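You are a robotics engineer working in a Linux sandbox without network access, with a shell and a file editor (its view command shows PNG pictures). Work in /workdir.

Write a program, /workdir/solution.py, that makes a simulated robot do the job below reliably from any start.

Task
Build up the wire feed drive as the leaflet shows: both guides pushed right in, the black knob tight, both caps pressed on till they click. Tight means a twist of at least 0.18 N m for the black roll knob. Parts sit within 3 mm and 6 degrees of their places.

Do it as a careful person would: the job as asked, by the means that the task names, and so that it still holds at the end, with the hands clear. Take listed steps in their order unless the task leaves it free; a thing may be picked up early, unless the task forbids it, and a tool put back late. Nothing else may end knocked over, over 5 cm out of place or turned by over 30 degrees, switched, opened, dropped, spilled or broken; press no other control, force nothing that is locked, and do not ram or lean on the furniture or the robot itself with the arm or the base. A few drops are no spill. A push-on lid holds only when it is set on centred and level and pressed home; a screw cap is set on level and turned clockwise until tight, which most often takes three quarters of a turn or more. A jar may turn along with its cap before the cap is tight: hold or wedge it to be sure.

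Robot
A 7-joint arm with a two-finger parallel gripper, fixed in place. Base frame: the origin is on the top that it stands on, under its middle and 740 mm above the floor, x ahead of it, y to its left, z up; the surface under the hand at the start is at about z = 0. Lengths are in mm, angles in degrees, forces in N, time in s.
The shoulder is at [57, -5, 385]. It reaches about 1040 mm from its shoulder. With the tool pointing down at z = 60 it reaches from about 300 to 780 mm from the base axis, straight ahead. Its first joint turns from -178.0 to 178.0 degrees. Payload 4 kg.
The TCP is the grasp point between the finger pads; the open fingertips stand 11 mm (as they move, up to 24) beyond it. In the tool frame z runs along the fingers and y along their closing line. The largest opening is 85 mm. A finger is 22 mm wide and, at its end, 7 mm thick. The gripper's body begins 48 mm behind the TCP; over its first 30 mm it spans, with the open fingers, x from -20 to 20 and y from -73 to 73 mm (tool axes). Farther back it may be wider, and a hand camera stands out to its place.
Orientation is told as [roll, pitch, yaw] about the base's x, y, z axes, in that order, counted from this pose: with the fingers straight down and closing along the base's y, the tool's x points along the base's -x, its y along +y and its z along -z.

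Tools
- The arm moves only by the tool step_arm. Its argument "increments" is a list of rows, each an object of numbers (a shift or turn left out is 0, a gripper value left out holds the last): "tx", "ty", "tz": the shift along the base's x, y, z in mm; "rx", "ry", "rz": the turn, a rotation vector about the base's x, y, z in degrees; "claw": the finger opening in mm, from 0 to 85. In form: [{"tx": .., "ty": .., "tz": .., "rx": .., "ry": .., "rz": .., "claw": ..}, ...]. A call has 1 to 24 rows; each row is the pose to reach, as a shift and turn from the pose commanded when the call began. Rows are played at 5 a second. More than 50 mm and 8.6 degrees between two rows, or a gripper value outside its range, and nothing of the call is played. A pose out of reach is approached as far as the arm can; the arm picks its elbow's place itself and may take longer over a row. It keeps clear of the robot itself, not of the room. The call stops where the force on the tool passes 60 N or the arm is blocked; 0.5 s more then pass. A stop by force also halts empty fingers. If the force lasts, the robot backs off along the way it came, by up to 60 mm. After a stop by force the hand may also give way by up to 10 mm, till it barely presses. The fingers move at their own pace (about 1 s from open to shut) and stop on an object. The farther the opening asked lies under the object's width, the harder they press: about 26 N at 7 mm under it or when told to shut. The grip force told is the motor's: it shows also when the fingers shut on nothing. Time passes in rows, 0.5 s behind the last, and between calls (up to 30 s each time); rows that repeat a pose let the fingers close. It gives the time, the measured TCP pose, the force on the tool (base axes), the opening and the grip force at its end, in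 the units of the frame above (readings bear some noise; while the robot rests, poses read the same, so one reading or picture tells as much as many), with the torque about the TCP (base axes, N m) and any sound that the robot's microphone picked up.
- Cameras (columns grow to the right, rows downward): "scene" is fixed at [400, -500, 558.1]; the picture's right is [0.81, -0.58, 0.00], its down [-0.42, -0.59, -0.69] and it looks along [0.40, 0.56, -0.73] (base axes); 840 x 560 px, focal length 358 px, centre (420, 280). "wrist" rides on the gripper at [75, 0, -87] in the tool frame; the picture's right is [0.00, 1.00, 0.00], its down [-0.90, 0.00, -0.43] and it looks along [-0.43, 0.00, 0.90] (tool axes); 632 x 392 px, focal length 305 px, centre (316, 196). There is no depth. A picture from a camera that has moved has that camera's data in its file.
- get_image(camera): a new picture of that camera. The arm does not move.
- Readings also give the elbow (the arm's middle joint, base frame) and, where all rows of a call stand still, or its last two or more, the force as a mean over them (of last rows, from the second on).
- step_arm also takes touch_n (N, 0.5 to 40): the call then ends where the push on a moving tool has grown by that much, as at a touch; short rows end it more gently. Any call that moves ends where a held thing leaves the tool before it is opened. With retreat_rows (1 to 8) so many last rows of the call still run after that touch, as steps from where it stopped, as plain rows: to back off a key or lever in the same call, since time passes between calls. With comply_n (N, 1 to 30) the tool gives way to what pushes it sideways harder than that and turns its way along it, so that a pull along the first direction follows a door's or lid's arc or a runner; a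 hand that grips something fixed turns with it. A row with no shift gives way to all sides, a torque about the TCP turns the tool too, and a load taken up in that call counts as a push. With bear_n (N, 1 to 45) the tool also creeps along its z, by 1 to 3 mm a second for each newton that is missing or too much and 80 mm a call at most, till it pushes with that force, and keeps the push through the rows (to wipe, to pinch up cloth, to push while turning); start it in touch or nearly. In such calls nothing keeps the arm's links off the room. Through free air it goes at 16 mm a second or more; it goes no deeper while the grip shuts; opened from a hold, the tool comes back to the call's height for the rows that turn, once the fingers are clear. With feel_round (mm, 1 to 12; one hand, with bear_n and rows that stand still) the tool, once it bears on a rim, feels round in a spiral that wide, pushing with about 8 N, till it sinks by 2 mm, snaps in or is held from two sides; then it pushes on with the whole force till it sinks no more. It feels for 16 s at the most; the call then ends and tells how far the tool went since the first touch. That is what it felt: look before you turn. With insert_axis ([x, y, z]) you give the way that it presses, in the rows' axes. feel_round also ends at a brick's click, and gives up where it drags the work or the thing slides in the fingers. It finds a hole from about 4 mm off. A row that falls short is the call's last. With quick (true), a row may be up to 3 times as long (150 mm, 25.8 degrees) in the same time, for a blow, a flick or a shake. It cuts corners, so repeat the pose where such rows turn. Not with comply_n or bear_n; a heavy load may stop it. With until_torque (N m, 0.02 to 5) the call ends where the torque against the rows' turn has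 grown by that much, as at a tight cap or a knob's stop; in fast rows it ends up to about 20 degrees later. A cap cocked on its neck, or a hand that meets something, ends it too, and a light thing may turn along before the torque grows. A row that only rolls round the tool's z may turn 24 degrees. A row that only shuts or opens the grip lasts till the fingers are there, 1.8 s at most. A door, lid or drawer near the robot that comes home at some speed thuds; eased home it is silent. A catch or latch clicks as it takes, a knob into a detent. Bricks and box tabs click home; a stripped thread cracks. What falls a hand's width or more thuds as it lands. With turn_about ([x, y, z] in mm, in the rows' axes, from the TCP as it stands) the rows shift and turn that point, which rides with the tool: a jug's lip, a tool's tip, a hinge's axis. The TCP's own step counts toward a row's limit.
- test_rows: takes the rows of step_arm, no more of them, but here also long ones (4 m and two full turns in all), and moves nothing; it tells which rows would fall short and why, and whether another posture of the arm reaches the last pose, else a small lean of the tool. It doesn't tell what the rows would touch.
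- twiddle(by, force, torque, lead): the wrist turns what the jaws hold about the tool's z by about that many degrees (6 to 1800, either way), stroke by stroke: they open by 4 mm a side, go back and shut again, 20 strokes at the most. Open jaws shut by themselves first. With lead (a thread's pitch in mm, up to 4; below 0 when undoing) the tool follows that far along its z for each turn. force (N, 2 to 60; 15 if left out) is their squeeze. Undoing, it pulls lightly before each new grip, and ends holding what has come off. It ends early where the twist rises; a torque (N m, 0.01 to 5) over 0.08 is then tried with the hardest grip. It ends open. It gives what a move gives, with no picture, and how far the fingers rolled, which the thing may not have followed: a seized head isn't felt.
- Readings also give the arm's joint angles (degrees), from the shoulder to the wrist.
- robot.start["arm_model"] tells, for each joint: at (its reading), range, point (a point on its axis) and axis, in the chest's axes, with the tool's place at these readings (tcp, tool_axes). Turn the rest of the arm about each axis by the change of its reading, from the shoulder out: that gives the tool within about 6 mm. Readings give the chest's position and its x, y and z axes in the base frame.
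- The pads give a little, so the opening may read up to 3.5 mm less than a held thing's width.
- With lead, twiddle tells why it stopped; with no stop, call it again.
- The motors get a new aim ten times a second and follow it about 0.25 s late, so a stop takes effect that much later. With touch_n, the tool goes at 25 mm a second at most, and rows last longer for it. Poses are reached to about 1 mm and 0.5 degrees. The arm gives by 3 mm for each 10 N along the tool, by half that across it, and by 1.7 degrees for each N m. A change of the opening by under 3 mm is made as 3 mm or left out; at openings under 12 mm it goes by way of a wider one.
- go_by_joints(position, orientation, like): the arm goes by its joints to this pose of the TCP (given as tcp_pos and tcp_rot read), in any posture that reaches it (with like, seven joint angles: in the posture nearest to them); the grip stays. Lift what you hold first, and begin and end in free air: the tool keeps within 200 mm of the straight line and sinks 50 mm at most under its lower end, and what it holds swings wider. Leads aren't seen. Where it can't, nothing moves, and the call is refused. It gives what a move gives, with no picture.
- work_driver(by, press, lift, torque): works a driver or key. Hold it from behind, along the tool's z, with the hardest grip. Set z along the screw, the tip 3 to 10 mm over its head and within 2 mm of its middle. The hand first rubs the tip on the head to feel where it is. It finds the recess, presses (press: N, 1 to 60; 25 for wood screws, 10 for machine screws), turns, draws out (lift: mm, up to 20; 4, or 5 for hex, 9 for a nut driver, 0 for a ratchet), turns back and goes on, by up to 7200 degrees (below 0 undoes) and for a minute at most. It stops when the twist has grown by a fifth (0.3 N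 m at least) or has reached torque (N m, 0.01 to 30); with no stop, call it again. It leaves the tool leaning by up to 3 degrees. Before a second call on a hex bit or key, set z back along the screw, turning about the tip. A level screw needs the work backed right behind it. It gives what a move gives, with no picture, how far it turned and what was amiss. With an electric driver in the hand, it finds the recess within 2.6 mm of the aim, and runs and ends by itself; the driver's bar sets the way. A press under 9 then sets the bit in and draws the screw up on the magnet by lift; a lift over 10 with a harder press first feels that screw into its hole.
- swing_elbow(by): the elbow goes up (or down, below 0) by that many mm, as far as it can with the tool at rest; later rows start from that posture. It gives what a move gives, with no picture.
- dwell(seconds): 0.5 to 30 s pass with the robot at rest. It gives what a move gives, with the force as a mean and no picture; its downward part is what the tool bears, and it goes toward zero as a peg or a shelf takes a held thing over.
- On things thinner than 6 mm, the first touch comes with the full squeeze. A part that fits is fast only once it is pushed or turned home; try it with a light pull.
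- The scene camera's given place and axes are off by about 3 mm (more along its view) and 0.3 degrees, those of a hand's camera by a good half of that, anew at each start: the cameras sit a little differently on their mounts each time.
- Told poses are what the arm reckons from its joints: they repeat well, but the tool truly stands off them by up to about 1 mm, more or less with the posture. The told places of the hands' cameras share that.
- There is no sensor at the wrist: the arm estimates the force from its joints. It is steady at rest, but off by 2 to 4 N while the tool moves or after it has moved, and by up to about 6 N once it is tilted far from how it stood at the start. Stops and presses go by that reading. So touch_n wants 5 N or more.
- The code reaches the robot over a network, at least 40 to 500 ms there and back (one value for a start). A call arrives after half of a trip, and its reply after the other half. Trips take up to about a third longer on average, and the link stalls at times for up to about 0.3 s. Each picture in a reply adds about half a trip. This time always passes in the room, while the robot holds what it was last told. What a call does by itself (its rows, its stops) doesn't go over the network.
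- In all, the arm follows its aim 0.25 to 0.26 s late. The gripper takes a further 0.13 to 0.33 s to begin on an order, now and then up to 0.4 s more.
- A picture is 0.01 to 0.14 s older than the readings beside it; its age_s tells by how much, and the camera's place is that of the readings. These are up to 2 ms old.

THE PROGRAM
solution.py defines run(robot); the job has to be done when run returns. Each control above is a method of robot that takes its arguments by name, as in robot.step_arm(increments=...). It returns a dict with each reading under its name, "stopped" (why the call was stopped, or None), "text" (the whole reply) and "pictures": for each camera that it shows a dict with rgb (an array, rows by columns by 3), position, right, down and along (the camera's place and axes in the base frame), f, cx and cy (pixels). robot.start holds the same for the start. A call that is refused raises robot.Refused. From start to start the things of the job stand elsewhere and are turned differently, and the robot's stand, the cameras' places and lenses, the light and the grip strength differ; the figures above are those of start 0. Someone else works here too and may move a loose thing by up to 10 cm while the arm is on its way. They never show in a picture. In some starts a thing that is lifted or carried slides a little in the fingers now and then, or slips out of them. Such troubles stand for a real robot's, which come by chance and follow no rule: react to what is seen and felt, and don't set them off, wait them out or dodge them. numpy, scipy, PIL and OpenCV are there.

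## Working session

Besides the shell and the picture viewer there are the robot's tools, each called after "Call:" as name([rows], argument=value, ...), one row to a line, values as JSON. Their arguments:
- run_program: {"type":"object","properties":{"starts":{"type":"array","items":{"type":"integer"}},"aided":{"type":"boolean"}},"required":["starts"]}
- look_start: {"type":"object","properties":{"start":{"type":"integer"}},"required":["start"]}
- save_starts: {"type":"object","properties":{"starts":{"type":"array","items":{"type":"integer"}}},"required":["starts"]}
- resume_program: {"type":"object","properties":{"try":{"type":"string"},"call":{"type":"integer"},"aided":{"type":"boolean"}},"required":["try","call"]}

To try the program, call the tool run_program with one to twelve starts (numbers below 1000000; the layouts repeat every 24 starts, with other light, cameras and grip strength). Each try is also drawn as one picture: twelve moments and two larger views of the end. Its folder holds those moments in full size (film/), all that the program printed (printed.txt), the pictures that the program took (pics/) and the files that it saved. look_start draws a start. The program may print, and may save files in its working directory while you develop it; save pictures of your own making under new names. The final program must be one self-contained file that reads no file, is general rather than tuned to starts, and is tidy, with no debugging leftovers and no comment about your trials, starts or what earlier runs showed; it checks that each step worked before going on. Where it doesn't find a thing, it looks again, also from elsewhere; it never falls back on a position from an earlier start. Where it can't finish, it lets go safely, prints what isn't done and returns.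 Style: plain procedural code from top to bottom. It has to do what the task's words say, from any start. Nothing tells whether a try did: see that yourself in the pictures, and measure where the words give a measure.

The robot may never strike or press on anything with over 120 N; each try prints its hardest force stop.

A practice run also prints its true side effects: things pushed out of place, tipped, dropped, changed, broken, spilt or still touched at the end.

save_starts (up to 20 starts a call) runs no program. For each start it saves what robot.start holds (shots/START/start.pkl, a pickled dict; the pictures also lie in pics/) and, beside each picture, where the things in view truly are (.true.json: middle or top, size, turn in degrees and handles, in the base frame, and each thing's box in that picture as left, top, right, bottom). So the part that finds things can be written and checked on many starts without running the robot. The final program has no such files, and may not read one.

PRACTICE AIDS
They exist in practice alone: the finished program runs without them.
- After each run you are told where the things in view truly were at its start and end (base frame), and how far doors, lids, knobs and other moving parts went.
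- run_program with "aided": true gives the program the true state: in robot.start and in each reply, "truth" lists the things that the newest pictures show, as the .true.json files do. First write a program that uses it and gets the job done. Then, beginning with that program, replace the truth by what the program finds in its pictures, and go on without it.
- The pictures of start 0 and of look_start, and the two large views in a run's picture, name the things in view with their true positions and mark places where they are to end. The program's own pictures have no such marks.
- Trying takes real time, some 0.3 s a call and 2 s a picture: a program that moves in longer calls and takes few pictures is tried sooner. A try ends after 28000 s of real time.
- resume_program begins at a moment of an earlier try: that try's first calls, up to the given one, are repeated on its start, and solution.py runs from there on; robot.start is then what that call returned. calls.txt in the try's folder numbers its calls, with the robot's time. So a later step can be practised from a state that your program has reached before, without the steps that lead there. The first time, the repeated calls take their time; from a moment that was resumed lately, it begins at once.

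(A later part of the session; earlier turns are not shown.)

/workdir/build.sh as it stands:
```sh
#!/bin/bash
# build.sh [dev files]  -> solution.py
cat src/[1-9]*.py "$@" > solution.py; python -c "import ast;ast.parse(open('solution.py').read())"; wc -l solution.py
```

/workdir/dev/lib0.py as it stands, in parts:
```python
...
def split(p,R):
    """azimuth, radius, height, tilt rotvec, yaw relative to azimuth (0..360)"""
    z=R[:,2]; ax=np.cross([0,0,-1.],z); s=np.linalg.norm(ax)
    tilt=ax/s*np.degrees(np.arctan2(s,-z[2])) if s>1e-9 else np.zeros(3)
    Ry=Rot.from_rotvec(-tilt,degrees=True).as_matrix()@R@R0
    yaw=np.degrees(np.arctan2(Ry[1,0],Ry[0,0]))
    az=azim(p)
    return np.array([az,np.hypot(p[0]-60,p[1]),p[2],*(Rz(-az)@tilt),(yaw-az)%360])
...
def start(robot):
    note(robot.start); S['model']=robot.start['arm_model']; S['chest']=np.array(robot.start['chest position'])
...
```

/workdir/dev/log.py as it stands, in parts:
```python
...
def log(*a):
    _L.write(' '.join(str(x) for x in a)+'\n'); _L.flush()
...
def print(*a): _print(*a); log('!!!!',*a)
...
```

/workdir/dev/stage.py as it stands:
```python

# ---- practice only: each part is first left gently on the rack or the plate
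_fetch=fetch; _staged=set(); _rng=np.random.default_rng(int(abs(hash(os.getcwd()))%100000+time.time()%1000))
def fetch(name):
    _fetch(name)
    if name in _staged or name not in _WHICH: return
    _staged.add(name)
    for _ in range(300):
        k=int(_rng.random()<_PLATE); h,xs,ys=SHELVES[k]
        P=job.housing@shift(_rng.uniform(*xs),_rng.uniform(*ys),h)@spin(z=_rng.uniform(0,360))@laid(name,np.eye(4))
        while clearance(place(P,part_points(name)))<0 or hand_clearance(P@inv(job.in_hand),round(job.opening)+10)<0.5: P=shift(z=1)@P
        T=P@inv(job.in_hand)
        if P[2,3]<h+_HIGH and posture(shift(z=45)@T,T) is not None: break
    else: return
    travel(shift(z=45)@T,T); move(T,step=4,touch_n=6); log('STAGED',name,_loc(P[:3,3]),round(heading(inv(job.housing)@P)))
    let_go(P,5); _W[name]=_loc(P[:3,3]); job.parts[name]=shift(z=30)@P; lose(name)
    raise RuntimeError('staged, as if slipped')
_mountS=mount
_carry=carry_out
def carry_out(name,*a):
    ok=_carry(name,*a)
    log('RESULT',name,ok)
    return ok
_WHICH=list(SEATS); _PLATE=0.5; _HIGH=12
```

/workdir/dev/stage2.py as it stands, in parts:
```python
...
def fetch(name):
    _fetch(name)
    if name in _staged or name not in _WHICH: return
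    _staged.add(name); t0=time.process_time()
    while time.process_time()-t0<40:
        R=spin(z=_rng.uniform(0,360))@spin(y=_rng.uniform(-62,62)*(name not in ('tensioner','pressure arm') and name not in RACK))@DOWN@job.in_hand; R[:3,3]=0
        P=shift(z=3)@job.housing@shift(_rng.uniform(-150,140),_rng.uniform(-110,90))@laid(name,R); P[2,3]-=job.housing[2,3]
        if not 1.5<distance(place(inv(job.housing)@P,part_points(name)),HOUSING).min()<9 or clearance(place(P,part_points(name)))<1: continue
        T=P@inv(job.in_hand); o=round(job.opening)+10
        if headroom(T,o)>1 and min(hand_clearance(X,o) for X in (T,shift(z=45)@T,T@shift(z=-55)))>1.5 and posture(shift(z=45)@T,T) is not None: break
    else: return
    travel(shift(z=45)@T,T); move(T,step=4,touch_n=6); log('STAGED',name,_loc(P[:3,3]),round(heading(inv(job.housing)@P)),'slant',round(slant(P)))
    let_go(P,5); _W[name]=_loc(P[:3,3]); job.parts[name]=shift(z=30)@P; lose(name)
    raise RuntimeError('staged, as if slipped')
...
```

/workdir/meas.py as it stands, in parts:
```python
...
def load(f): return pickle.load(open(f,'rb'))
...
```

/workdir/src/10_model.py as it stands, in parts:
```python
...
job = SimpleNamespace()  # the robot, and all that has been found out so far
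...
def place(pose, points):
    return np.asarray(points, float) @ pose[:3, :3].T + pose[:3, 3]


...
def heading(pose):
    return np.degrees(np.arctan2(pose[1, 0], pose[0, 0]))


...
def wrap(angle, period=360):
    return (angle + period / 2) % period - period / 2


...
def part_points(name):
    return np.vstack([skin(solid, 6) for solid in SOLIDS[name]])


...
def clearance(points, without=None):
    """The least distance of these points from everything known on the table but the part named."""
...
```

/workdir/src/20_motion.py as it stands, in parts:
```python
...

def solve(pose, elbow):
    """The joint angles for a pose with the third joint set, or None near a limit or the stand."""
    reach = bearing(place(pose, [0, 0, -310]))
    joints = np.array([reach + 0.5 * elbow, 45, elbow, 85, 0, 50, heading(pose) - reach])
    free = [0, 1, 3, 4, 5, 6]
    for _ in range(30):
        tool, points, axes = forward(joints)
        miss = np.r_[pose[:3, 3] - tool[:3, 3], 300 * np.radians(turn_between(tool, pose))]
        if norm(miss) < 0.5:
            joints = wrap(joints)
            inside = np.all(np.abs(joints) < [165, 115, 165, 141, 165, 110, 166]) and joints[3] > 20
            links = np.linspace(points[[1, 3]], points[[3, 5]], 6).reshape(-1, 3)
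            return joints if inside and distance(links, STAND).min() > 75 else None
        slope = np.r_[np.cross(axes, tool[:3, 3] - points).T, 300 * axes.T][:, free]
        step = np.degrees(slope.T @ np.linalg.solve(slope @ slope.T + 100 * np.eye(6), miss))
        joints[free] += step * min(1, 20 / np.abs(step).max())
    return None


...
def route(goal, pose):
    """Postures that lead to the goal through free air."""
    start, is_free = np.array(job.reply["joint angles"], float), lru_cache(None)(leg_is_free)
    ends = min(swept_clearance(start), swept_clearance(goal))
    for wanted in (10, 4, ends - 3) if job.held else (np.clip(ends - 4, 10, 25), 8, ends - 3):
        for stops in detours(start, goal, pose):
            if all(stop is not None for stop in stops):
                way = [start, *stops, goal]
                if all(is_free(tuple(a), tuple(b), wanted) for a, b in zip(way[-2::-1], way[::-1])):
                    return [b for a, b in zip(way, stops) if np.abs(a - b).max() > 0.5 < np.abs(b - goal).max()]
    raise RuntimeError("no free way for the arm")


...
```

Call:
run_program(starts=[62,49,57,61], aided=true)

```text
start 62: the program ran to its end; ended at 2009 s after 675 calls; force stops 0; side effects: none; picture: runs/034_start62/film.png
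truly, at the start (base frame, mm): square-bored drive roll middle [537.0, -62.0, 6.0], turned 172.0 degrees; pressure arm middle [634.0, 230.0, 20.0], turned 117.0 degrees; pressure roller middle [479.0, -134.0, 6.0], turned -22.0 degrees; blue inlet guide middle [331.0, -171.0, 18.0], turned 135.0 degrees; brass outlet guide middle [291.0, -126.0, 18.0], turned -45.0 degrees; orange-knobbed tensioner middle [332.0, 160.0, 10.0], turned 97.0 degrees; black roll knob middle [451.0, 94.0, 12.0], turned -1.0 degrees; red pivot cap middle [269.0, 18.0, 8.0], turned 61.0 degrees; yellow axle cap middle [354.0, 39.0, 8.0], turned -55.0 degrees; red tray middle [163.0, -262.0, 12.0], turned -135.0 degrees; feed drive leaflet middle [632.0, -180.0, 133.0], turned -135.0 degrees; torch leaflet middle [229.0, -540.0, 133.0], turned -135.0 degrees; cream swirl ring middle [67.0, -223.0, 8.0], turned -135.0 degrees; light switch rocker middle [768.0, -202.0, 453.0], turned to 7.0 degrees (shut -7.0, open 7.0)
truly, at the end (base frame, mm): square-bored drive roll middle [456.0, -3.0, 78.0], turned -135.0 degrees; pressure arm middle [481.0, -41.0, 82.0], turned -135.0 degrees; pressure roller middle [481.0, -28.0, 78.0], turned -92.0 degrees; blue inlet guide middle [503.0, 15.0, 78.0], turned 135.0 degrees; brass outlet guide middle [438.0, -50.0, 78.0], turned 135.0 degrees; orange-knobbed tensioner middle [435.0, -83.0, 94.0], turned -135.0 degrees; black roll knob middle [456.0, -3.0, 96.0], turned -176.0 degrees; red pivot cap middle [532.0, -2.0, 95.0], turned 58.0 degrees; yellow axle cap middle [481.0, -28.0, 93.0], turned 29.0 degrees; feed drive leaflet middle [632.0, -180.0, 133.0], turned -135.0 degrees; red tray middle [163.0, -262.0, 12.0], turned -135.0 degrees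; light switch rocker middle [768.0, -202.0, 453.0], turned to 7.0 degrees (shut -7.0, open 7.0); cream swirl ring middle [67.0, -223.0, 8.0], turned -135.0 degrees
truly, parts that move: light switch rocker turns from -7 (shut) to 7 (open) degrees: 7 at the start, 7 to 7 on the way, 7 at the end
drive roll: staged, as if slipped
black knob: staged, as if slipped
On the way to a view: the arm stopped on its way: None
On the way to a view: the arm stopped on its way: None
On the way to a view: the arm stopped on its way: None
blue guide: staged, as if slipped
blue guide: it slipped out of the fingers
brass guide: staged, as if slipped
pressure arm: the arm stopped on its way: None
red cap: staged, as if slipped
pressure roller: staged, as if slipped
On the way to a view: the arm stopped on its way: None
On the way to a view: the arm stopped on its way: None
On the way to a view: the arm stopped on its way: None
yellow cap: it slipped out of the fingers
yellow cap: it slipped out of the fingers
tensioner: staged, as if slipped
The wire feed drive is built up.

start 49: the program ran to its end; ended at 1379 s after 520 calls; force stops 0; side effects: none; picture: runs/034_start49/film.png
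truly, at the start (base frame, mm): square-bored drive roll middle [817.0, -197.0, 6.0], turned 43.0 degrees; pressure arm middle [611.0, -54.0, 20.0], turned -174.0 degrees; pressure roller middle [371.0, -156.0, 6.0], turned 84.0 degrees; blue inlet guide middle [313.0, -305.0, 18.0], turned 90.0 degrees; brass outlet guide middle [317.0, -245.0, 18.0], turned -90.0 degrees; orange-knobbed tensioner middle [797.0, -311.0, 10.0], turned -121.0 degrees; black roll knob middle [687.0, -257.0, 12.0], turned -48.0 degrees; red pivot cap middle [299.0, -167.0, 8.0], turned -169.0 degrees; yellow axle cap middle [442.0, -111.0, 8.0], turned 24.0 degrees
truly, at the end (base frame, mm): square-bored drive roll middle [520.0, -275.0, 78.0], turned 180.0 degrees; pressure arm middle [512.0, -320.0, 82.0], turned 180.0 degrees; pressure roller middle [520.0, -311.0, 78.0], turned 76.0 degrees; blue inlet guide middle [566.0, -295.0, 78.0], turned -92.0 degrees; brass outlet guide middle [474.0, -295.0, 78.0], turned -90.0 degrees; orange-knobbed tensioner middle [448.0, -317.0, 94.0], turned 180.0 degrees; black roll knob middle [520.0, -275.0, 96.0], turned -161.0 degrees; red pivot cap middle [575.0, -327.0, 95.0], turned 144.0 degrees; yellow axle cap middle [520.0, -311.0, 93.0], turned -173.0 degrees; feed drive leaflet middle [610.0, -489.0, 133.0], turned 179.0 degrees; red tray middle [130.0, -250.0, 12.0], turned 180.0 degrees; light switch rocker middle [600.0, -636.0, 453.0], turned to 7.0 degrees (shut -7.0, open 7.0)
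truly, parts that move: light switch rocker turns from -7 (shut) to 7 (open) degrees: 7 at the start, 7 to 7 on the way, 7 at the end
drive roll: staged, as if slipped
black knob: staged, as if slipped
blue guide: staged, as if slipped
brass guide: staged, as if slipped
pressure arm: staged, as if slipped
red cap: staged, as if slipped
pressure roller: staged, as if slipped
yellow cap: staged, as if slipped
tensioner: staged, as if slipped
The wire feed drive is built up.

start 57: the program ran to its end; ended at 1733 s after 601 calls; force stops 0; side effects: none; picture: runs/034_start57/film.png
truly, at the start (base frame, mm): square-bored drive roll middle [209.0, 338.0, 6.0], turned 164.0 degrees; pressure arm middle [275.0, 589.0, 20.0], turned -89.0 degrees; pressure roller middle [407.0, 321.0, 6.0], turned -60.0 degrees; blue inlet guide middle [355.0, 263.0, 18.0], turned -180.0 degrees; brass outlet guide middle [295.0, 267.0, 18.0], turned 0.0 degrees; orange-knobbed tensioner middle [390.0, 724.0, 10.0], turned 130.0 degrees; black roll knob middle [146.0, 466.0, 12.0], turned -55.0 degrees; red pivot cap middle [253.0, 461.0, 8.0], turned -49.0 degrees; yellow axle cap middle [248.0, 396.0, 8.0], turned 144.0 degrees; feed drive leaflet middle [566.0, 465.0, 133.0], turned -91.0 degrees; red tray middle [300.0, 80.0, 12.0], turned -90.0 degrees; cream swirl ring middle [205.0, 40.0, 8.0], turned -90.0 degrees
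truly, at the end (base frame, mm): square-bored drive roll middle [324.0, 470.0, 78.0], turned 0.0 degrees; pressure arm middle [369.0, 462.0, 82.0], turned -90.0 degrees; pressure roller middle [360.0, 470.0, 78.0], turned -53.0 degrees; blue inlet guide middle [345.0, 516.0, 78.0], turned -177.0 degrees; brass outlet guide middle [345.0, 424.0, 78.0], turned 0.0 degrees; orange-knobbed tensioner middle [366.0, 398.0, 94.0], turned -90.0 degrees; black roll knob middle [325.0, 470.0, 96.0], turned -9.0 degrees; red pivot cap middle [377.0, 525.0, 95.0], turned -59.0 degrees; yellow axle cap middle [360.0, 470.0, 93.0], turned -148.0 degrees; feed drive leaflet middle [566.0, 465.0, 133.0], turned -91.0 degrees; red tray middle [300.0, 80.0, 12.0], turned -90.0 degrees; light switch rocker middle [686.0, 550.0, 453.0], turned to 7.0 degrees (shut -7.0, open 7.0); cream swirl ring middle [205.0, 40.0, 8.0], turned -90.0 degrees
truly, parts that move: light switch rocker turns from -7 (shut) to 7 (open) degrees: 7 at the start, 7 to 7 on the way, 7 at the end
drive roll: staged, as if slipped
black knob: staged, as if slipped
blue guide: staged, as if slipped
brass guide: staged, as if slipped
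pressure arm: staged, as if slipped
red cap: staged, as if slipped
pressure roller: staged, as if slipped
yellow cap: staged, as if slipped
tensioner: staged, as if slipped
The wire feed drive is built up.

start 61: the program ran to its end; ended at 1869 s after 672 calls; force stops 0; side effects: none; picture: runs/034_start61/film.png
truly, at the start (base frame, mm): square-bored drive roll middle [270.0, 530.0, 6.0], turned -166.0 degrees; pressure arm middle [189.0, 629.0, 20.0], turned 10.0 degrees; pressure roller middle [399.0, 153.0, 6.0], turned -162.0 degrees; blue inlet guide middle [355.0, 213.0, 18.0], turned -180.0 degrees; brass outlet guide middle [295.0, 217.0, 18.0], turned 0.0 degrees; orange-knobbed tensioner middle [375.0, 655.0, 10.0], turned 5.0 degrees; black roll knob middle [205.0, 543.0, 12.0], turned -37.0 degrees; red pivot cap middle [279.0, 413.0, 8.0], turned -123.0 degrees; yellow axle cap middle [254.0, 296.0, 8.0], turned -166.0 degrees; feed drive leaflet middle [537.0, 543.0, 133.0], turned -91.0 degrees; light switch rocker middle [686.0, 500.0, 453.0], turned to 7.0 degrees (shut -7.0, open 7.0)
truly, at the end (base frame, mm): square-bored drive roll middle [324.0, 420.0, 78.0], turned -89.0 degrees; pressure arm middle [369.0, 412.0, 82.0], turned -90.0 degrees; pressure roller middle [361.0, 420.0, 78.0], turned -94.0 degrees; blue inlet guide middle [345.0, 466.0, 78.0], turned -174.0 degrees; brass outlet guide middle [345.0, 374.0, 78.0], turned -180.0 degrees; orange-knobbed tensioner middle [367.0, 348.0, 94.0], turned -90.0 degrees; black roll knob middle [325.0, 420.0, 96.0], turned 19.0 degrees; red pivot cap middle [377.0, 475.0, 95.0], turned -25.0 degrees; yellow axle cap middle [361.0, 420.0, 93.0], turned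 -122.0 degrees; feed drive leaflet middle [537.0, 543.0, 133.0], turned -91.0 degrees; red tray middle [300.0, 30.0, 12.0], turned -90.0 degrees; light switch rocker middle [686.0, 500.0, 453.0], turned to 7.0 degrees (shut -7.0, open 7.0); cream swirl ring middle [205.0, -10.0, 8.0], turned -90.0 degrees
truly, parts that move: light switch rocker turns from -7 (shut) to 7 (open) degrees: 7 at the start, 7 to 7 on the way, 7 at the end
drive roll: staged, as if slipped
drive roll: it slipped out of the fingers
black knob: staged, as if slipped
blue guide: staged, as if slipped
brass guide: it slipped out of the fingers
brass guide: it slipped out of the fingers
pressure arm: staged, as if slipped
red cap: staged, as if slipped
red cap: it slipped out of the fingers
pressure roller: it slipped out of the fingers
pressure roller: it slipped out of the fingers
yellow cap: staged, as if slipped
tensioner: staged, as if slipped
The wire feed drive is built up.
```

```bash
cd /workdir && grep -nE "FAILED|!!!! (On|pressure arm: the)" -B1 runs/034_start62/log.txt | cut -c1-230 | head -50; grep -hE "STAGED|grip tier=[123]|FOUND" runs/034_start*/log.txt | grep -cE "tier=2"
```

```text
83-SEARCH black knob t291 cpu46
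84:    swing FAILED from [12, 77, 25, 20, -17, 116, -165] to [12, 69, 25, 20, -17, 123, -165] [-149.5, 36.7, 283.0] at [8, 69, 0, 24, 3, 117, -170] [ 0.3  0.6 -0.1] t296.8 H[-151.0, 41.0, 250.9] F[2.2, 0.3, 1.1] w84.7  
85:    swing FAILED from [12, 85, 25, 20, -17, 107, -165] to [12, 69, 25, 20, -17, 123, -165] [-149.5, 36.7, 283.0] at [8, 69, 0, 24, 3, 117, -170] [ 0.3  0.6 -0.1] t296.8 H[-151.0, 41.0, 250.9] F[2.2, 0.3, 1.1] w84.7  
86:    swing FAILED from [12, 85, 25, 20, -17, 107, -165] to [12, 53, 25, 20, -17, 139, -165] [-98.9, -15.3, 470.3] at [8, 69, 0, 24, 3, 117, -170] [ 2.9  0.9 -1.4] t296.8 H[-151.0, 41.0, 250.9] F[2.2, 0.3, 1.1] w84.7  
87:!!!! On the way to a view: the arm stopped on its way: None
88:    swing FAILED from [8, 69, 0, 24, 3, 117, -170] to [8, 64, 0, 24, 3, 123, -170] [-138.6, 30.5, 318.3] at [10, 66, 9, 27, -4, 117, -168] [-0.3  0.6 -0.2] t298.7 H[-146.6, 37.8, 273.0] F[1.9, 0.5, 0.5] w84.7  
89:    swing FAILED from [8, 69, 0, 24, 3, 117, -170] to [8, 58, 0, 24, 3, 128, -170] [-121.4, 16.2, 383.6] at [10, 66, 9, 27, -4, 117, -168] [-0.3  0.6 -0.5] t298.7 H[-146.6, 37.8, 273.0] F[1.9, 0.5, 0.5] w84.7  
90:    swing FAILED from [8, 69, 0, 24, 3, 117, -170] to [8, 47, 0, 24, 3, 139, -170] [-72.8, -23.7, 506.2] at [10, 66, 9, 27, -4, 117, -168] [-0.1  0.6 -1.1] t298.7 H[-146.6, 37.8, 273.0] F[1.9, 0.5, 0.5] w84.7  
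91:!!!! On the way to a view: the arm stopped on its way: None
92:    swing FAILED from [10, 66, 9, 27, -4, 117, -168] to [10, 60, 9, 27, -4, 123, -168] [-134.0, 24.5, 339.5] at [10, 64, 10, 28, -4, 118, -168] [ 0.5  0.6 -0.3] t300.7 H[-143.2, 33.7, 292.5] F[1.3, 1.3, 0.2] w84.7  
93:    swing FAILED from [10, 66, 9, 27, -4, 117, -168] to [10, 55, 9, 27, -4, 128, -168] [-115.8, 7.9, 403.6] at [10, 64, 10, 28, -4, 118, -168] [ 0.9  0.7 -0.7] t300.7 H[-143.2, 33.7, 292.5] F[1.3, 1.3, 0.2] w84.7  
94:    swing FAILED from [10, 66, 9, 27, -4, 117, -168] to [10, 44, 9, 27, -4, 139, -168] [-65.0, -35.5, 523.3] at [10, 64, 10, 28, -4, 118, -168] [ 1.8  0.8 -1.2] t300.7 H[-143.2, 33.7, 292.5] F[1.3, 1.3, 0.2] w84.7  
95:!!!! On the way to a view: the arm stopped on its way: None
--
173-    swing [-30, 32, 0, 115, -18, 35, -71] t734.8 H[124.2, 64.7, 172.7] F[0.6, -0.4, -0.4] w14.8  
174:    swing FAILED from [-30, 32, 0, 115, -18, 35, -71] to [2, 27, -25, 134, 50, 19, 113] [-24.6, -150.9, 172.4] at [4, 28, -17, 129, 42, 26, 74] [ 0.1  0.1 51.9] t742.3 H[1.7, -102.6, 169.1] F[1.1, 0.6, -1.3] w0.0  the held thi
--
294-    swing [-4, 41, 0, 89, 1, 50, 144] t1032.1 H[-57.8, 87.0, 193.0] F[2.2, -0.4, -1.1] w21.1  
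295:    swing FAILED from [-4, 41, 0, 89, 1, 50, 144] to [-4, 52, 0, 92, 0, 36, 144] [-57.9, 87.0, 83.2] at [-5, 51, -1, 91, 2, 38, 143] [ 0.3 -0.6 -0.3] t1033.7 H[-59.3, 88.8, 88.4] F[2.0, -1.1, 10.0] w21.1  
296-    swing [-5, 51, -1, 91, 2, 38, 143] t1033.7 H[-59.3, 88.8, 88.4] F[2.0, -1.1, 10.0] w21.1  
297:!!!! pressure arm: the arm stopped on its way: None
--
453-SEARCH pressure roller t1557 cpu193
454:    swing FAILED from [14, 66, 11, 28, 0, 117, -160] to [13, 58, 7, 27, 3, 126, -162] [-124.9, 10.3, 370.4] at [15, 63, 18, 30, -5, 118, -159] [ 0.2  1.1 -0.9] t1562.5 H[-141.6, 26.7, 297.8] F[2.1, -0.5, 1.9] w85.1  
455:    swing FAILED from [14, 66, 11, 28, 0, 117, -160] to [12, 50, 4, 26, 6, 134, -163] [-93.6, -15.4, 461.4] at [15, 63, 18, 30, -5, 118, -159] [ 0.3  1.1 -2.2] t1562.5 H[-141.6, 26.7, 297.8] F[2.1, -0.5, 1.9] w85.1  
456:    swing FAILED from [12, 82, 4, 26, 6, 102, -163] to [12, 50, 4, 26, 6, 134, -163] [-93.6, -15.4, 461.4] at [15, 63, 18, 30, -5, 118, -159] [ 0.3  1.1 -2.2] t1562.5 H[-141.6, 26.7, 297.8] F[2.1, -0.5, 1.9] w85.1  
457:!!!! On the way to a view: the arm stopped on its way: None
458:    swing FAILED from [15, 63, 18, 30, -5, 118, -159] to [15, 57, 18, 30, -5, 123, -159] [-128.0, 10.8, 362.1] at [15, 61, 16, 32, -3, 118, -159] [ 0.6  0.4 -1.1] t1564.6 H[-139.0, 23.1, 312.7] F[1.1, -0.1, 1.4] w85.1  
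459:    swing FAILED from [15, 63, 18, 30, -5, 118, -159] to [15, 52, 18, 30, -5, 128, -159] [-109.1, -8.2, 424.1] at [15, 61, 16, 32, -3, 118, -159] [ 1.6  0.5 -2. ] t1564.6 H[-139.0, 23.1, 312.7] F[1.1, -0.1, 1.4] w85.1  
460:    swing FAILED from [15, 63, 18, 30, -5, 118, -159] to [15, 41, 18, 30, -5, 140, -159] [-56.7, -54.8, 539.4] at [15, 61, 16, 32, -3, 118, -159] [ 3.8  0.8 -3.6] t1564.6 H[-139.0, 23.1, 312.7] F[1.1, -0.1, 1.4] w85.1  
461:!!!! On the way to a view: the arm stopped on its way: None
462:    swing FAILED from [15, 61, 16, 32, -3, 118, -159] to [15, 55, 16, 32, -3, 123, -159] [-123.4, 7.0, 376.1] at [15, 59, 16, 32, -3, 118, -159] [ 0.5  0.4 -1. ] t1566.5 H[-136.0, 20.9, 326.0] F[2.3, -0.7, 0.3] w85.1  
463:    swing FAILED from [15, 61, 16, 32, -3, 118, -159] to [15, 50, 16, 32, -3, 129, -159] [-103.1, -12.5, 437.3] at [15, 59, 16, 32, -3, 118, -159] [ 1.4  0.5 -1.9] t1566.5 H[-136.0, 20.9, 326.0] F[2.3, -0.7, 0.3] w85.1  
464:    swing FAILED from [15, 61, 16, 32, -3, 118, -159] to [15, 39, 16, 32, -3, 140, -159] [-48.1, -60.3, 550.7] at [15, 59, 16, 32, -3, 118, -159] [ 3.5  0.8 -3.4] t1566.5 H[-136.0, 20.9, 326.0] F[2.3, -0.7, 0.3] w85.1  
465:!!!! On the way to a view: the arm stopped on its way: None
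--
518-    swing [21, 42, 1, 136, 56, 20, 62] t1700.0 H[95.3, -119.2, 93.0] F[0.4, -1.0, -0.6] w17.8  
519:    swing FAILED from [21, 42, 1, 136, 56, 20, 62] to [34, 47, 0, 137, 113, 34, -6] [-22.9, -80.6, 100.0] at [24, 42, 5, 139, 83, 18, 34] [ -1.3 -19.4   6.9] t1702.5 H[83.8, -98.2, 95.5] F[1.2, -0.6, -0.7] w0.0  the held thing
520:    swing FAILED from [7, 37, 0, 135, 0, 8, 127] to [34, 47, 0, 137, 113, 34, -6] [-22.9, -80.6, 100.0] at [24, 42, 5, 139, 83, 18, 34] [ -1.3 -19.4   6.9] t1702.5 H[83.8, -98.2, 95.5] F[1.2, -0.6, -0.7] w0.0  the held thing l
--
539-    swing [6, 51, 8, 135, 2, 21, -38] t1772.5 H[195.7, -170.9, 63.2] F[0.9, -1.2, 0.9] w17.8  
540:    swing FAILED from [6, 51, 8, 135, 2, 21, -38] to [26, 53, 13, 127, 1, 31, -86] [143.5, -165.0, 63.8] at [18, 51, 12, 132, 1, 24, -68] [-10.4  -1.7  -9.6] t1774.9 H[165.2, -164.9, 63.0] F[1.1, -0.4, 1.7] w0.0  the held thin
2
```

```bash
cd /workdir && sed -n 280,302p runs/034_start62/log.txt | cut -c1-200; grep -hE "STAGED|grip tier=[123]" runs/034_start{49,57}/log.txt | cut -c1-120
```

```text
    move {} to [71.5, 0.2, 99.2] t1002.0 H[87.0, -0.8, 97.9] F[-16.7, -20.1, 3.5] w0.0  
    move {} to [69.1, 0.6, 100.3] t1003.3 H[87.1, -0.8, 97.8] F[-20.4, -23.6, 0.8] w0.0  
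  look p052 t1006.7 H[92.6, -0.8, 153.1] F[0.3, 0.7, -1.1] w0.0  
  bearings 2 seen0.39 edges0.97 col1.00 ap0.89 [0.18 0.64 0.79] turn -0.00
  SIGHTED brass guide seen1.00 edges0.39 col0.84 ap0.79 proud 0.2 yaw -0.0 TRUE [46.7, -0.0, 77.8] tool[46.2, 0.8, 75.1] yaw-90 tilt90
RESULT brass guide True
STATE 10 t 1006.7
MOUNT pressure arm t1007 cpu97
TAKE pressure arm 0.5 t1007 cpu97
  grip tier=0 turn105 w22 tilt0 room94.9 open36 at [-265.2, -1.5, -0.2] slant0
  look p053 t1015.4 H[-264.6, -1.6, 90.6] F[1.1, -0.3, -0.6] w35.9  
  examine pressure arm seen1.00 edges0.70 col0.78 ap1.00 moved [-1.   1.1] 0 TRUE [-290.0, -58.9, 19.8] tool[22.4, -58.7, 70.6] yaw-108 tilt0
    move {'touch_n': 8} to [-263.9, -0.8, 35.9] t1020.0 H[-263.6, -0.8, 35.2] F[0.9, 0.2, -0.5] w35.9  
    swing [16, 53, 0, 62, 1, 65, 26] t1025.3 H[-263.7, -0.8, 193.8] F[0.2, 0.5, -0.9] w21.1  
    swing [-4, 41, 0, 89, 1, 50, 144] t1032.1 H[-57.8, 87.0, 193.0] F[2.2, -0.4, -1.1] w21.1  
    swing FAILED from [-4, 41, 0, 89, 1, 50, 144] to [-4, 52, 0, 92, 0, 36, 144] [-57.9, 87.0, 83.2] at [-5, 51, -1, 91, 2, 38, 143] [ 0.3 -0.6 -0.3] t1033.7 H[-59.3, 88.8, 88.4] F[2.0, -1.1, 10.0] w2
    swing [-5, 51, -1, 91, 2, 38, 143] t1033.7 H[-59.3, 88.8, 88.4] F[2.0, -1.1, 10.0] w21.1  
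!!!! pressure arm: the arm stopped on its way: None
STATE 11 t 1033.7
MOUNT pressure arm t1034 cpu99
SET_DOWN t1035 cpu99
    swing [-7, 44, -5, 90, 4, 46, 141] t1036.9 H[-59.2, 87.1, 163.3] F[0.5, 1.2, -2.1] w21.1  
    swing [19, 35, 0, 110, 0, 35, -14] t1045.5 H[-99.5, -119.8, 163.0] F[0.0, 0.4, -1.0] w21.1  
  grip tier=1 turn225 w40 tilt10 room39.4 open54 at [-296.8, -97.8, 0.0] slant0
STAGED drive roll [-40.4, -71.6, 11.9] -136 slant 27
STAGED black knob [92.8, -72.6, 5.1] -94 slant 11
  grip tier=1 turn315 w30 tilt10 room6.2 open44 at [92.2, -68.8, -0.0] slant0
STAGED blue guide [-142.5, 27.7, 10.3] -3 slant 0
STAGED brass guide [90.7, -90.4, 10.3] 88 slant 0
STAGED pressure arm [-85.5, -96.8, 3.2] 149 slant 0
STAGED red cap [119.7, -64.8, 3.2] -137 slant 0
STAGED pressure roller [125.3, -14.2, 7.1] -110 slant 16
STAGED yellow cap [119.1, -56.9, 7.2] 54 slant 28
  grip tier=1 turn0 w6 tilt10 room47.7 open20 at [-230.9, -11.3, -0.1] slant0
STAGED tensioner [-126.8, -26.6, 2.9] -149 slant 0
STAGED drive roll [-135.2, -11.6, 4.0] -64 slant 3
  grip tier=1 turn60 w40 tilt10 room7.1 open54 at [-185.6, 65.8, 0.0] slant0
STAGED black knob [119.1, -29.1, 6.3] 121 slant 18
STAGED blue guide [-97.7, 89.3, 10.7] -61 slant 0
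STAGED brass guide [-124.8, 74.3, 10.7] -35 slant 0
STAGED pressure arm [-124.3, -55.8, 3.2] -28 slant 0
  grip tier=1 turn105 w22 tilt10 room13.8 open36 at [9.1, -91.2, -0.1] slant0
STAGED red cap [119.2, -6.8, 6.4] -77 slant 19
STAGED pressure roller [132.1, 36.1, 4.0] -54 slant 4
STAGED yellow cap [113.5, -61.6, 8.5] 65 slant 37
  grip tier=2 turn165 w18 tilt35 room5.2 open32 at [113.4, -60.4, 16.2] slant180
  grip tier=1 turn165 w18 tilt35 room45.1 open32 at [20.0, -155.0, 9.2] slant90
  grip tier=1 turn195 w18 tilt35 room27.1 open32 at [2.8, -164.1, 9.2] slant90
  grip tier=1 turn180 w6 tilt22 room55.2 open20 at [-288.6, 86.3, 0.1] slant0
STAGED tensioner [121.2, -58.9, 3.1] -54 slant 0
```

```bash
cd /workdir && python - <<'EOF'
def sub(f,a,b,n=1):
    s=open(f).read(); assert s.count(a)==n,(f,a,s.count(a)); open(f,'w').write(s.replace(a,b))
M='src/20_motion.py'
sub(M,'''def solve(pose, elbow):''','''def in_range(joints):
    return np.all(np.abs(joints) < [168, 116, 168, 143, 168, 116, 168])


def solve(pose, elbow):''')
sub(M,'''            inside = np.all(np.abs(joints) < [165, 115, 165, 141, 165, 110, 166]) and joints[3] > 20
''','''            inside = in_range(np.abs(joints) + [3, 1, 3, 2, 3, 6, 2]) and joints[3] > 20
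''')
sub(M,'if all(stop is not None for stop in stops):','if all(stop is not None and in_range(stop) for stop in stops):')
EOF
python - <<'EOF'
import pickle
s=pickle.load(open('/workdir/shots/14/start.pkl','rb')); print(s['arm_model']['range'])
EOF
sed -e 's/_rng.uniform(-62,62)/_rng.choice([-1,1])*_rng.uniform(52,72)/; s/_rng.uniform(-150,140),_rng.uniform(-110,90)/_rng.uniform(-150,150),_rng.uniform(-120,90)/; s/HOUSING).min()<9/HOUSING).min()<16/; s/    let_go(P,5);/    _force.add(name); let_go(P,5);/' dev/stage2.py > dev/stage3.py; cat >> dev/stage3.py <<'EOF'
_force=set()
def _only(f):
    return lambda n,p: [] if n in _force and not job.held and clearance(place(p,part_points(n)),n)<30 else f(n,p)
plain_grips,makeshift_grips,righting_grips=map(_only,(plain_grips,makeshift_grips,righting_grips))
_sk=skewed_grips
def skewed_grips(n,p):
    return [g for g in _sk(n,p) if n not in _force or 20<abs(wrap(g.turn-heading(p),90))]
_sd=set_down
def set_down():
    if job.grip.play: log('  SKEW',job.held,job.grip.width,job.opening)
    _force.discard(job.held); _sd()
EOF
./build.sh dev/log.py dev/stage3.py
```

```text
[[-175.0, 175.0], [-126.0, 126.0], [-175.0, 175.0], [2.0, 145.0], [-175.0, 175.0], [-117.0, 117.0], [-175.0, 175.0]]
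1626 solution.py
```

Call:
run_program(starts=[62,51,52], aided=true)

```text
start 62: the program ran to its end; ended at 3050 s after 1033 calls; force stops 0; side effects: none; picture: runs/035_start62/film.png
truly, at the start (base frame, mm): square-bored drive roll middle [537.0, -62.0, 6.0], turned 172.0 degrees; pressure arm middle [634.0, 230.0, 20.0], turned 117.0 degrees; pressure roller middle [479.0, -134.0, 6.0], turned -22.0 degrees; blue inlet guide middle [331.0, -171.0, 18.0], turned 135.0 degrees; brass outlet guide middle [291.0, -126.0, 18.0], turned -45.0 degrees; orange-knobbed tensioner middle [332.0, 160.0, 10.0], turned 97.0 degrees; black roll knob middle [451.0, 94.0, 12.0], turned -1.0 degrees; red pivot cap middle [269.0, 18.0, 8.0], turned 61.0 degrees; yellow axle cap middle [354.0, 39.0, 8.0], turned -55.0 degrees; red tray middle [163.0, -262.0, 12.0], turned -135.0 degrees; feed drive leaflet middle [632.0, -180.0, 133.0], turned -135.0 degrees; torch leaflet middle [229.0, -540.0, 133.0], turned -135.0 degrees; cream swirl ring middle [67.0, -223.0, 8.0], turned -135.0 degrees; light switch rocker middle [768.0, -202.0, 453.0], turned to 7.0 degrees (shut -7.0, open 7.0)
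truly, at the end (base frame, mm): square-bored drive roll middle [456.0, -3.0, 78.0], turned 45.0 degrees; pressure arm middle [482.0, -41.0, 82.0], turned -135.0 degrees; pressure roller middle [481.0, -29.0, 78.0], turned -89.0 degrees; blue inlet guide middle [503.0, 15.0, 78.0], turned -52.0 degrees; brass outlet guide middle [438.0, -50.0, 78.0], turned -45.0 degrees; orange-knobbed tensioner middle [434.0, -84.0, 94.0], turned -135.0 degrees; black roll knob middle [456.0, -3.0, 96.0], turned -134.0 degrees; red pivot cap middle [532.0, -2.0, 95.0], turned -114.0 degrees; yellow axle cap middle [481.0, -28.0, 93.0], turned -53.0 degrees; feed drive leaflet middle [632.0, -180.0, 133.0], turned -135.0 degrees; red tray middle [163.0, -262.0, 12.0], turned -135.0 degrees; light switch rocker middle [768.0, -202.0, 453.0], turned to 7.0 degrees (shut -7.0, open 7.0); cream swirl ring middle [67.0, -223.0, 8.0], turned -135.0 degrees
truly, parts that move: light switch rocker turns from -7 (shut) to 7 (open) degrees: 7 at the start, 7 to 7 on the way, 7 at the end
drive roll: staged, as if slipped
black knob: it slipped out of the fingers
blue guide: staged, as if slipped
brass guide: staged, as if slipped
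pressure arm: staged, as if slipped
pressure arm: it slipped out of the fingers
pressure arm: it slipped out of the fingers
pressure arm: it slipped out of the fingers
red cap: it slipped out of the fingers
pressure roller: staged, as if slipped
pressure roller: it slipped out of the fingers
yellow cap: it slipped out of the fingers
yellow cap: staged, as if slipped
yellow cap: it slipped out of the fingers
yellow cap: it slipped out of the fingers
yellow cap: it slipped out of the fingers
yellow cap: it slipped out of the fingers
tensioner: it slipped out of the fingers
The wire feed drive is built up.

start 51: the program ran to its end; ended at 2230 s after 798 calls; force stops 0; side effects: none; picture: runs/035_start51/film.png
truly, at the start (base frame, mm): square-bored drive roll middle [661.0, 426.0, 6.0], turned -55.0 degrees; pressure arm middle [763.0, 343.0, 20.0], turned 80.0 degrees; pressure roller middle [606.0, 322.0, 6.0], turned 98.0 degrees; blue inlet guide middle [437.0, 6.0, 18.0], turned 135.0 degrees; brass outlet guide middle [397.0, 51.0, 18.0], turned -45.0 degrees; orange-knobbed tensioner middle [534.0, 393.0, 10.0], turned 148.0 degrees; black roll knob middle [472.0, 215.0, 12.0], turned -101.0 degrees; red pivot cap middle [405.0, 230.0, 8.0], turned -114.0 degrees; yellow axle cap middle [372.0, 193.0, 8.0], turned 156.0 degrees; feed drive leaflet middle [712.0, -23.0, 133.0], turned -135.0 degrees; torch leaflet middle [335.0, -363.0, 133.0], turned -135.0 degrees; light switch rocker middle [874.0, -25.0, 453.0], turned to 7.0 degrees (shut -7.0, open 7.0); red tray middle [269.0, -85.0, 12.0], turned -135.0 degrees
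truly, at the end (base frame, mm): square-bored drive roll middle [562.0, 173.0, 78.0], turned 135.0 degrees; pressure arm middle [587.0, 136.0, 82.0], turned -136.0 degrees; pressure roller middle [588.0, 149.0, 78.0], turned -143.0 degrees; blue inlet guide middle [609.0, 192.0, 78.0], turned -48.0 degrees; brass outlet guide middle [544.0, 126.0, 78.0], turned 135.0 degrees; orange-knobbed tensioner middle [540.0, 93.0, 94.0], turned -135.0 degrees; black roll knob middle [562.0, 173.0, 96.0], turned 106.0 degrees; red pivot cap middle [638.0, 175.0, 95.0], turned 158.0 degrees; yellow axle cap middle [587.0, 149.0, 93.0], turned -10.0 degrees; feed drive leaflet middle [710.0, -29.0, 133.0], turned -135.0 degrees; red tray middle [269.0, -85.0, 12.0], turned -135.0 degrees; light switch rocker middle [874.0, -25.0, 453.0], turned to 7.0 degrees (shut -7.0, open 7.0)
truly, parts that move: light switch rocker turns from -7 (shut) to 7 (open) degrees: 7 at the start, 7 to 7 on the way, 7 at the end
drive roll: staged, as if slipped
black knob: staged, as if slipped
blue guide: staged, as if slipped
brass guide: the arm stopped on its way: None
pressure arm: staged, as if slipped
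pressure arm: it slipped out of the fingers
red cap: staged, as if slipped
pressure roller: staged, as if slipped
yellow cap: staged, as if slipped
tensioner: staged, as if slipped
The wire feed drive is built up.

start 52: the program ran to its end; ended at 2779 s after 820 calls; force stops 0; side effects: none; picture: runs/035_start52/film.png
truly, at the start (base frame, mm): square-bored drive roll middle [376.0, 514.0, 6.0], turned 107.0 degrees; pressure arm middle [183.0, 566.0, 20.0], turned 18.0 degrees; pressure roller middle [271.0, 486.0, 6.0], turned -33.0 degrees; blue inlet guide middle [355.0, 163.0, 18.0], turned -180.0 degrees; brass outlet guide middle [295.0, 167.0, 18.0], turned 0.0 degrees; orange-knobbed tensioner middle [385.0, 638.0, 10.0], turned 178.0 degrees; black roll knob middle [217.0, 401.0, 12.0], turned 121.0 degrees; red pivot cap middle [185.0, 307.0, 8.0], turned 128.0 degrees; yellow axle cap middle [247.0, 353.0, 8.0], turned 3.0 degrees; light switch rocker middle [685.0, 450.0, 453.0], turned to 7.0 degrees (shut -7.0, open 7.0); feed drive leaflet middle [530.0, 405.0, 133.0], turned -89.0 degrees
truly, at the end (base frame, mm): square-bored drive roll middle [324.0, 370.0, 78.0], turned 90.0 degrees; pressure arm middle [369.0, 362.0, 82.0], turned -90.0 degrees; pressure roller middle [305.0, 318.0, 6.0], turned 13.0 degrees; blue inlet guide middle [345.0, 416.0, 78.0], turned -178.0 degrees; brass outlet guide middle [345.0, 324.0, 78.0], turned 180.0 degrees; orange-knobbed tensioner middle [385.0, 638.0, 10.0], turned 178.0 degrees; black roll knob middle [324.0, 370.0, 96.0], turned -156.0 degrees; red pivot cap middle [377.0, 425.0, 95.0], turned 99.0 degrees; yellow axle cap middle [247.0, 353.0, 8.0], turned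 3.0 degrees; red tray middle [300.0, -20.0, 12.0], turned -90.0 degrees; feed drive leaflet middle [530.0, 405.0, 133.0], turned -89.0 degrees; torch leaflet middle [544.0, -170.0, 133.0], turned -90.0 degrees; cream swirl ring middle [205.0, -60.0, 8.0], turned -90.0 degrees; copper torch nozzle middle [205.0, -125.0, 13.0], turned -90.0 degrees
truly, parts that move: light switch rocker turns from -7 (shut) to 7 (open) degrees: 7 at the start, 7 to 7 on the way, 7 at the end
drive roll: staged, as if slipped
black knob: staged, as if slipped
blue guide: staged, as if slipped
brass guide: staged, as if slipped
pressure arm: the arm stopped on its way: None
red cap: staged, as if slipped
pressure roller: staged, as if slipped
pressure roller: the fingers can't get at it
pressure roller: the fingers can't get at it
pressure roller: the fingers can't get at it
pressure roller: the fingers can't get at it
pressure roller: the fingers can't get at it
pressure roller: the fingers can't get at it
Not done: pressure roller, yellow cap, tensioner.
```

```bash
cd /workdir && grep -hE "SKEW" -A3 runs/035_start*/log.txt | grep -E "SKEW|slipped" | cut -c1-120; echo; grep -nE "FAILED" -B2 -A1 runs/035_start5[12]/log.txt | grep -v "held thing" | cut -c1-220 | head -30; grep -n "STAGED pressure roller" -A22 runs/035_start52/log.txt | cut -c1-200
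```

```text
  SKEW drive roll 40 40.0
  SKEW black knob 35 34.8
  SKEW blue guide 24 14.8
  SKEW pressure arm 28 15.9
  SKEW red cap 22 21.8
  SKEW pressure roller 30 29.6
  SKEW yellow cap 22 21.1
  SKEW tensioner 17 5.9
  SKEW drive roll 40 39.6
  SKEW black knob 35 34.8
  SKEW blue guide 21 14.8
  SKEW brass guide 23 14.8
  SKEW red cap 27 24.8
  SKEW drive roll 40 40.0
  SKEW blue guide 21 9.2
  SKEW brass guide 23 14.8
  SKEW pressure arm 32 20.7
  SKEW pressure roller 30 29.2
  SKEW yellow cap 20 17.8

runs/035_start51/log.txt-247-    move {'touch_n': 8} to [223.0, -49.3, 34.3] t900.4 H[222.9, -49.4, 34.7] F[-0.6, 0.9, 1.0] w28.9  
runs/035_start51/log.txt-248-    swing [15, 45, 0, 120, 1, 16, 10] t907.0 H[148.8, -61.4, 72.1] F[-0.1, 1.4, 1.3] w14.8  
runs/035_start51/log.txt:249:    swing FAILED from [15, 45, 0, 120, 1, 16, 10] to [21, 48, 0, 108, 0, 24, -17] [74.9, -73.6, 72.0] at [21, 48, 2, 109, 0, 26, -18] [ 2.5 -2.8  2.9] t909.2 H[103.4, -71.0, 67.1] F[-18.8, -2
runs/035_start51/log.txt-250-    swing [21, 48, 2, 109, 0, 26, -18] t909.2 H[103.4, -71.0, 67.1] F[-18.8, -27.8, 3.8] w17.0  
--
runs/035_start52/log.txt-343-    swing [85, 45, 3, 79, -3, 56, -138] t1022.6 H[-183.5, -223.6, 194.2] F[-0.2, -0.5, -1.5] w21.1  
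runs/035_start52/log.txt-344-    swing [42, 26, -1, 119, 1, 35, 48] t1032.7 H[126.5, -16.1, 194.3] F[-0.7, 0.8, -1.1] w21.1  
runs/035_start52/log.txt:345:    swing FAILED from [42, 26, -1, 119, 1, 35, 48] to [42, 42, 0, 123, 0, 15, 49] [126.5, -16.2, 84.1] at [40, 42, -2, 123, 2, 16, 48] [-0.5 -0.7  0.2] t1034.5 H[127.4, -14.8, 88.8] F[1.4, -2
runs/035_start52/log.txt-346-    swing [40, 42, -2, 123, 2, 16, 48] t1034.5 H[127.4, -14.8, 88.8] F[1.4, -2.9, 12.9] w21.1  
477:STAGED pressure roller [63.6, -60.6, 15.5] 11 slant 53
478-!!!! pressure roller: staged, as if slipped
479-STATE 14 t 1393.4
480-MOUNT pressure roller t1393 cpu163
481-STRAIGHTEN_ARM t1393 cpu163
482-SEARCH pressure roller t1393 cpu163
483-  look p083 t1414.0 H[63.8, -90.5, 158.7] F[0.2, 0.0, 2.8] w85.2  
484-  DROPPED pressure roller from [63.6, -60.6, 15.5] TRUE [52.5, -40.2, 6.6] tool[-20.4, -11.0, 158.9] yaw103 tilt0
485-  sightings pressure roller 1 [([163.7, 100.9, 0.0], 0, 'seen0.72 edges0.29 col0.88 ap0.74')] TRUE [52.5, -40.2, 6.6] tool[-20.4, -11.0, 158.9] yaw103 tilt0
486-  look p084 t1430.7 H[63.8, -30.9, 199.5] F[-1.4, -1.1, 0.3] w85.2  
487-  sightings pressure roller 1 [] TRUE [52.5, -40.2, 6.6] tool[-74.5, 12.5, 178.1] yaw103 tilt0
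488-  look p085 t1434.3 H[205.0, 10.2, 102.6] F[-0.3, -0.8, 0.9] w85.2  
489-  look p086 t1438.2 H[208.3, 23.7, 97.5] F[-1.1, 1.3, 0.9] w85.2  
490-  look p087 t1456.7 H[5.1, -31.4, 160.3] F[0.9, 0.4, 0.2] w85.2  
491-  look p088 t1460.5 H[-35.5, 1.0, 156.6] F[2.1, -2.4, 1.3] w85.2  
492-  shelf pressure roller 0.30 [39.9, 16.1, 76.7] slant90 TRUE [52.5, -40.2, 6.6] tool[-64.1, 18.6, 165.8] yaw103 tilt0
493-  shelf pressure roller 0.30 [40.4, 16.1, 76.7] slant90 TRUE [52.5, -40.2, 6.6] tool[-64.1, 18.6, 165.8] yaw103 tilt0
494-  look p089 t1469.5 H[-130.5, 9.7, 219.0] F[-0.2, -0.7, -1.2] w85.2  
495-  sightings pressure roller 1 [([159.7, 23.8, 0.0], 0, 'seen0.69 edges0.28 col0.79 ap0.90'), ([-309.3, 43.2, 14.7], 90, 'seen1.00 edges0.52 col0.66 ap0.80'), ([-311.1, 31.3, 14.7], 90, 'seen1.00 e
496-  look p090 t1484.8 H[190.2, 23.7, 104.5] F[-2.2, 1.2, 3.3] w85.2  
497-  look p091 t1501.5 H[184.9, 17.8, 106.4] F[-0.5, 1.3, 1.2] w85.2  
498-  sightings pressure roller 2 [([177.8, 101.7, 15.3], 90, 'seen1.00 edges0.26 col0.96 ap0.52')] TRUE [52.5, -40.2, 6.6] tool[41.8, 107.3, 132.6] yaw103 tilt0
499-  look p092 t1514.1 H[129.9, 9.9, 218.3] F[0.4, -0.6, 1.2] w85.2  
```

```bash
cd /workdir && python - <<'EOF'
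import re,glob,numpy as np,cv2
rows=[]
for f in sorted(glob.glob('runs/0*/log.txt')):
    if f[5:8] in('027','033'): continue
    last={}
    for l in open(f):
        m=re.match(r'!!!! (.+?): (it slipped|staged)',l)
        if m: last[m[1]]=m[2]
        m=re.match(r'  DROPPED (.+?) from (\[.*?\]) TRUE (\[.*?\]).*tilt(\d+)',l)
        if m and last.get(m[1])=='it slipped': rows.append((f[5:16],m[1],eval(m[2]),eval(m[3]),int(m[4])))
print(len(rows))
im=np.full((900,1400,3),255,np.uint8); P=lambda x,y:(int(700+2*x),int(350-2*y))
for b in [(-82,92,-52,50),(-113,-30,-45,4),(170,240,-66,26),(-30,30,-51,10),(82,108,-51,49)]: cv2.rectangle(im,P(b[0],b[2]),P(b[1],b[3]),(0,0,0),1)
d=[]
for r,n,a,b,t in rows:
    cv2.line(im,P(*a[:2]),P(*b[:2]),(180,180,180),1); c=(0,0,255) if b[2]>50 else (255,0,0)
    cv2.circle(im,P(*b[:2]),4,c,-1); cv2.putText(im,'%s %d'%(n.split()[0][:4]+n.split()[-1][:1],a[2]),P(b[0]+3,b[1]),0,0.38,c,1); d.append((np.hypot(a[0]-b[0],a[1]-b[1]),a[2]))
d=np.array(d); print('moved',np.percentile(d[:,0],[50,80,95,100]).round(), 'height',np.percentile(d[:,1],[20,50,80,100]).round())
cv2.imwrite('/tmp/a.png',im)
EOF
```

```text
57
moved [ 40.  69. 177. 316.] height [ 33.  36.  80. 156.]
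```

View /tmp/a.png

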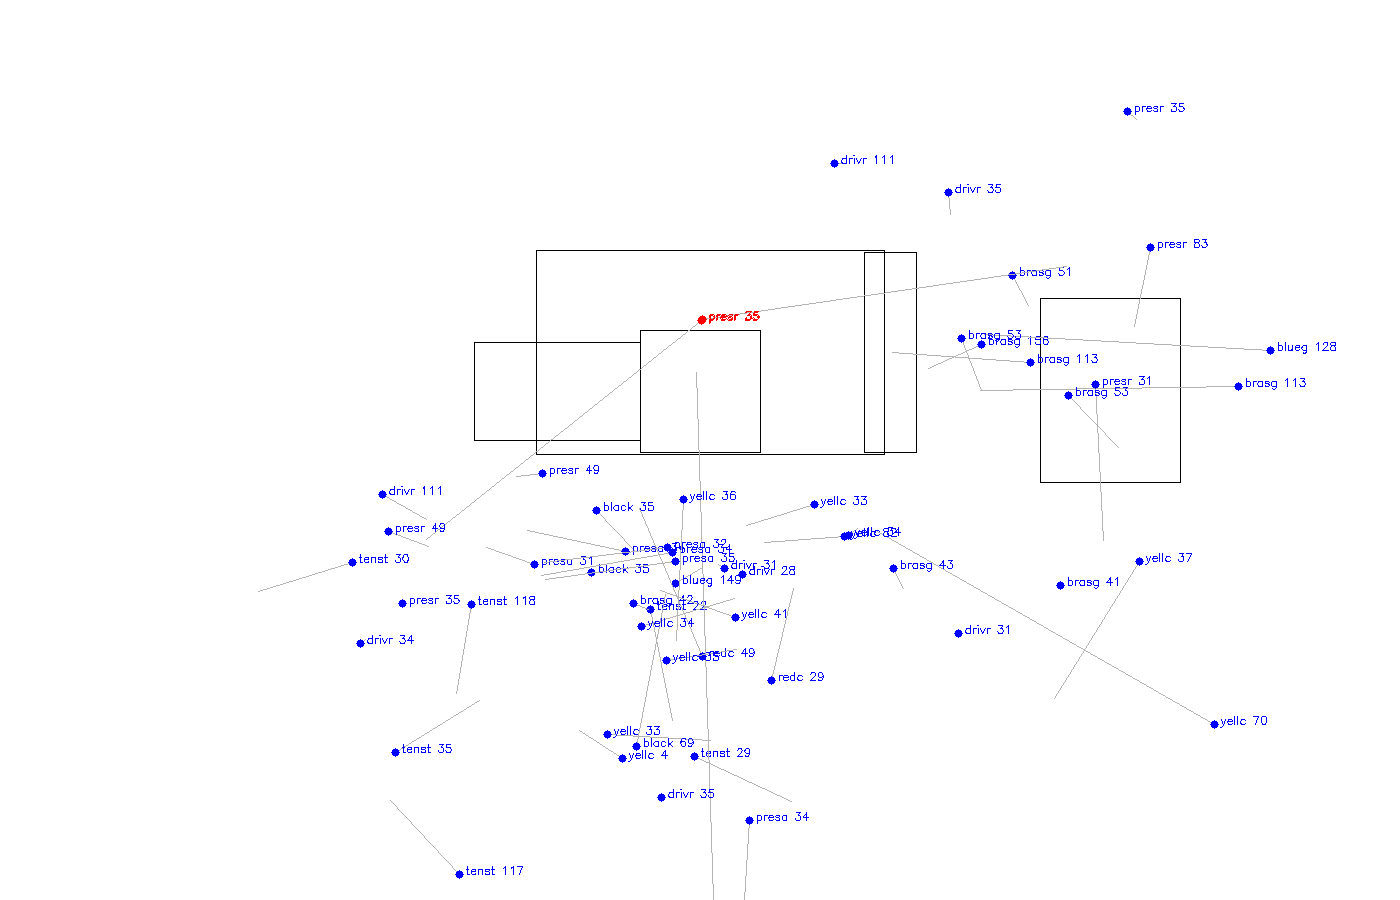

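```bash
cd /workdir && ./build.sh dev/log.py dev/stage.py
```

```text
1616 solution.py
```

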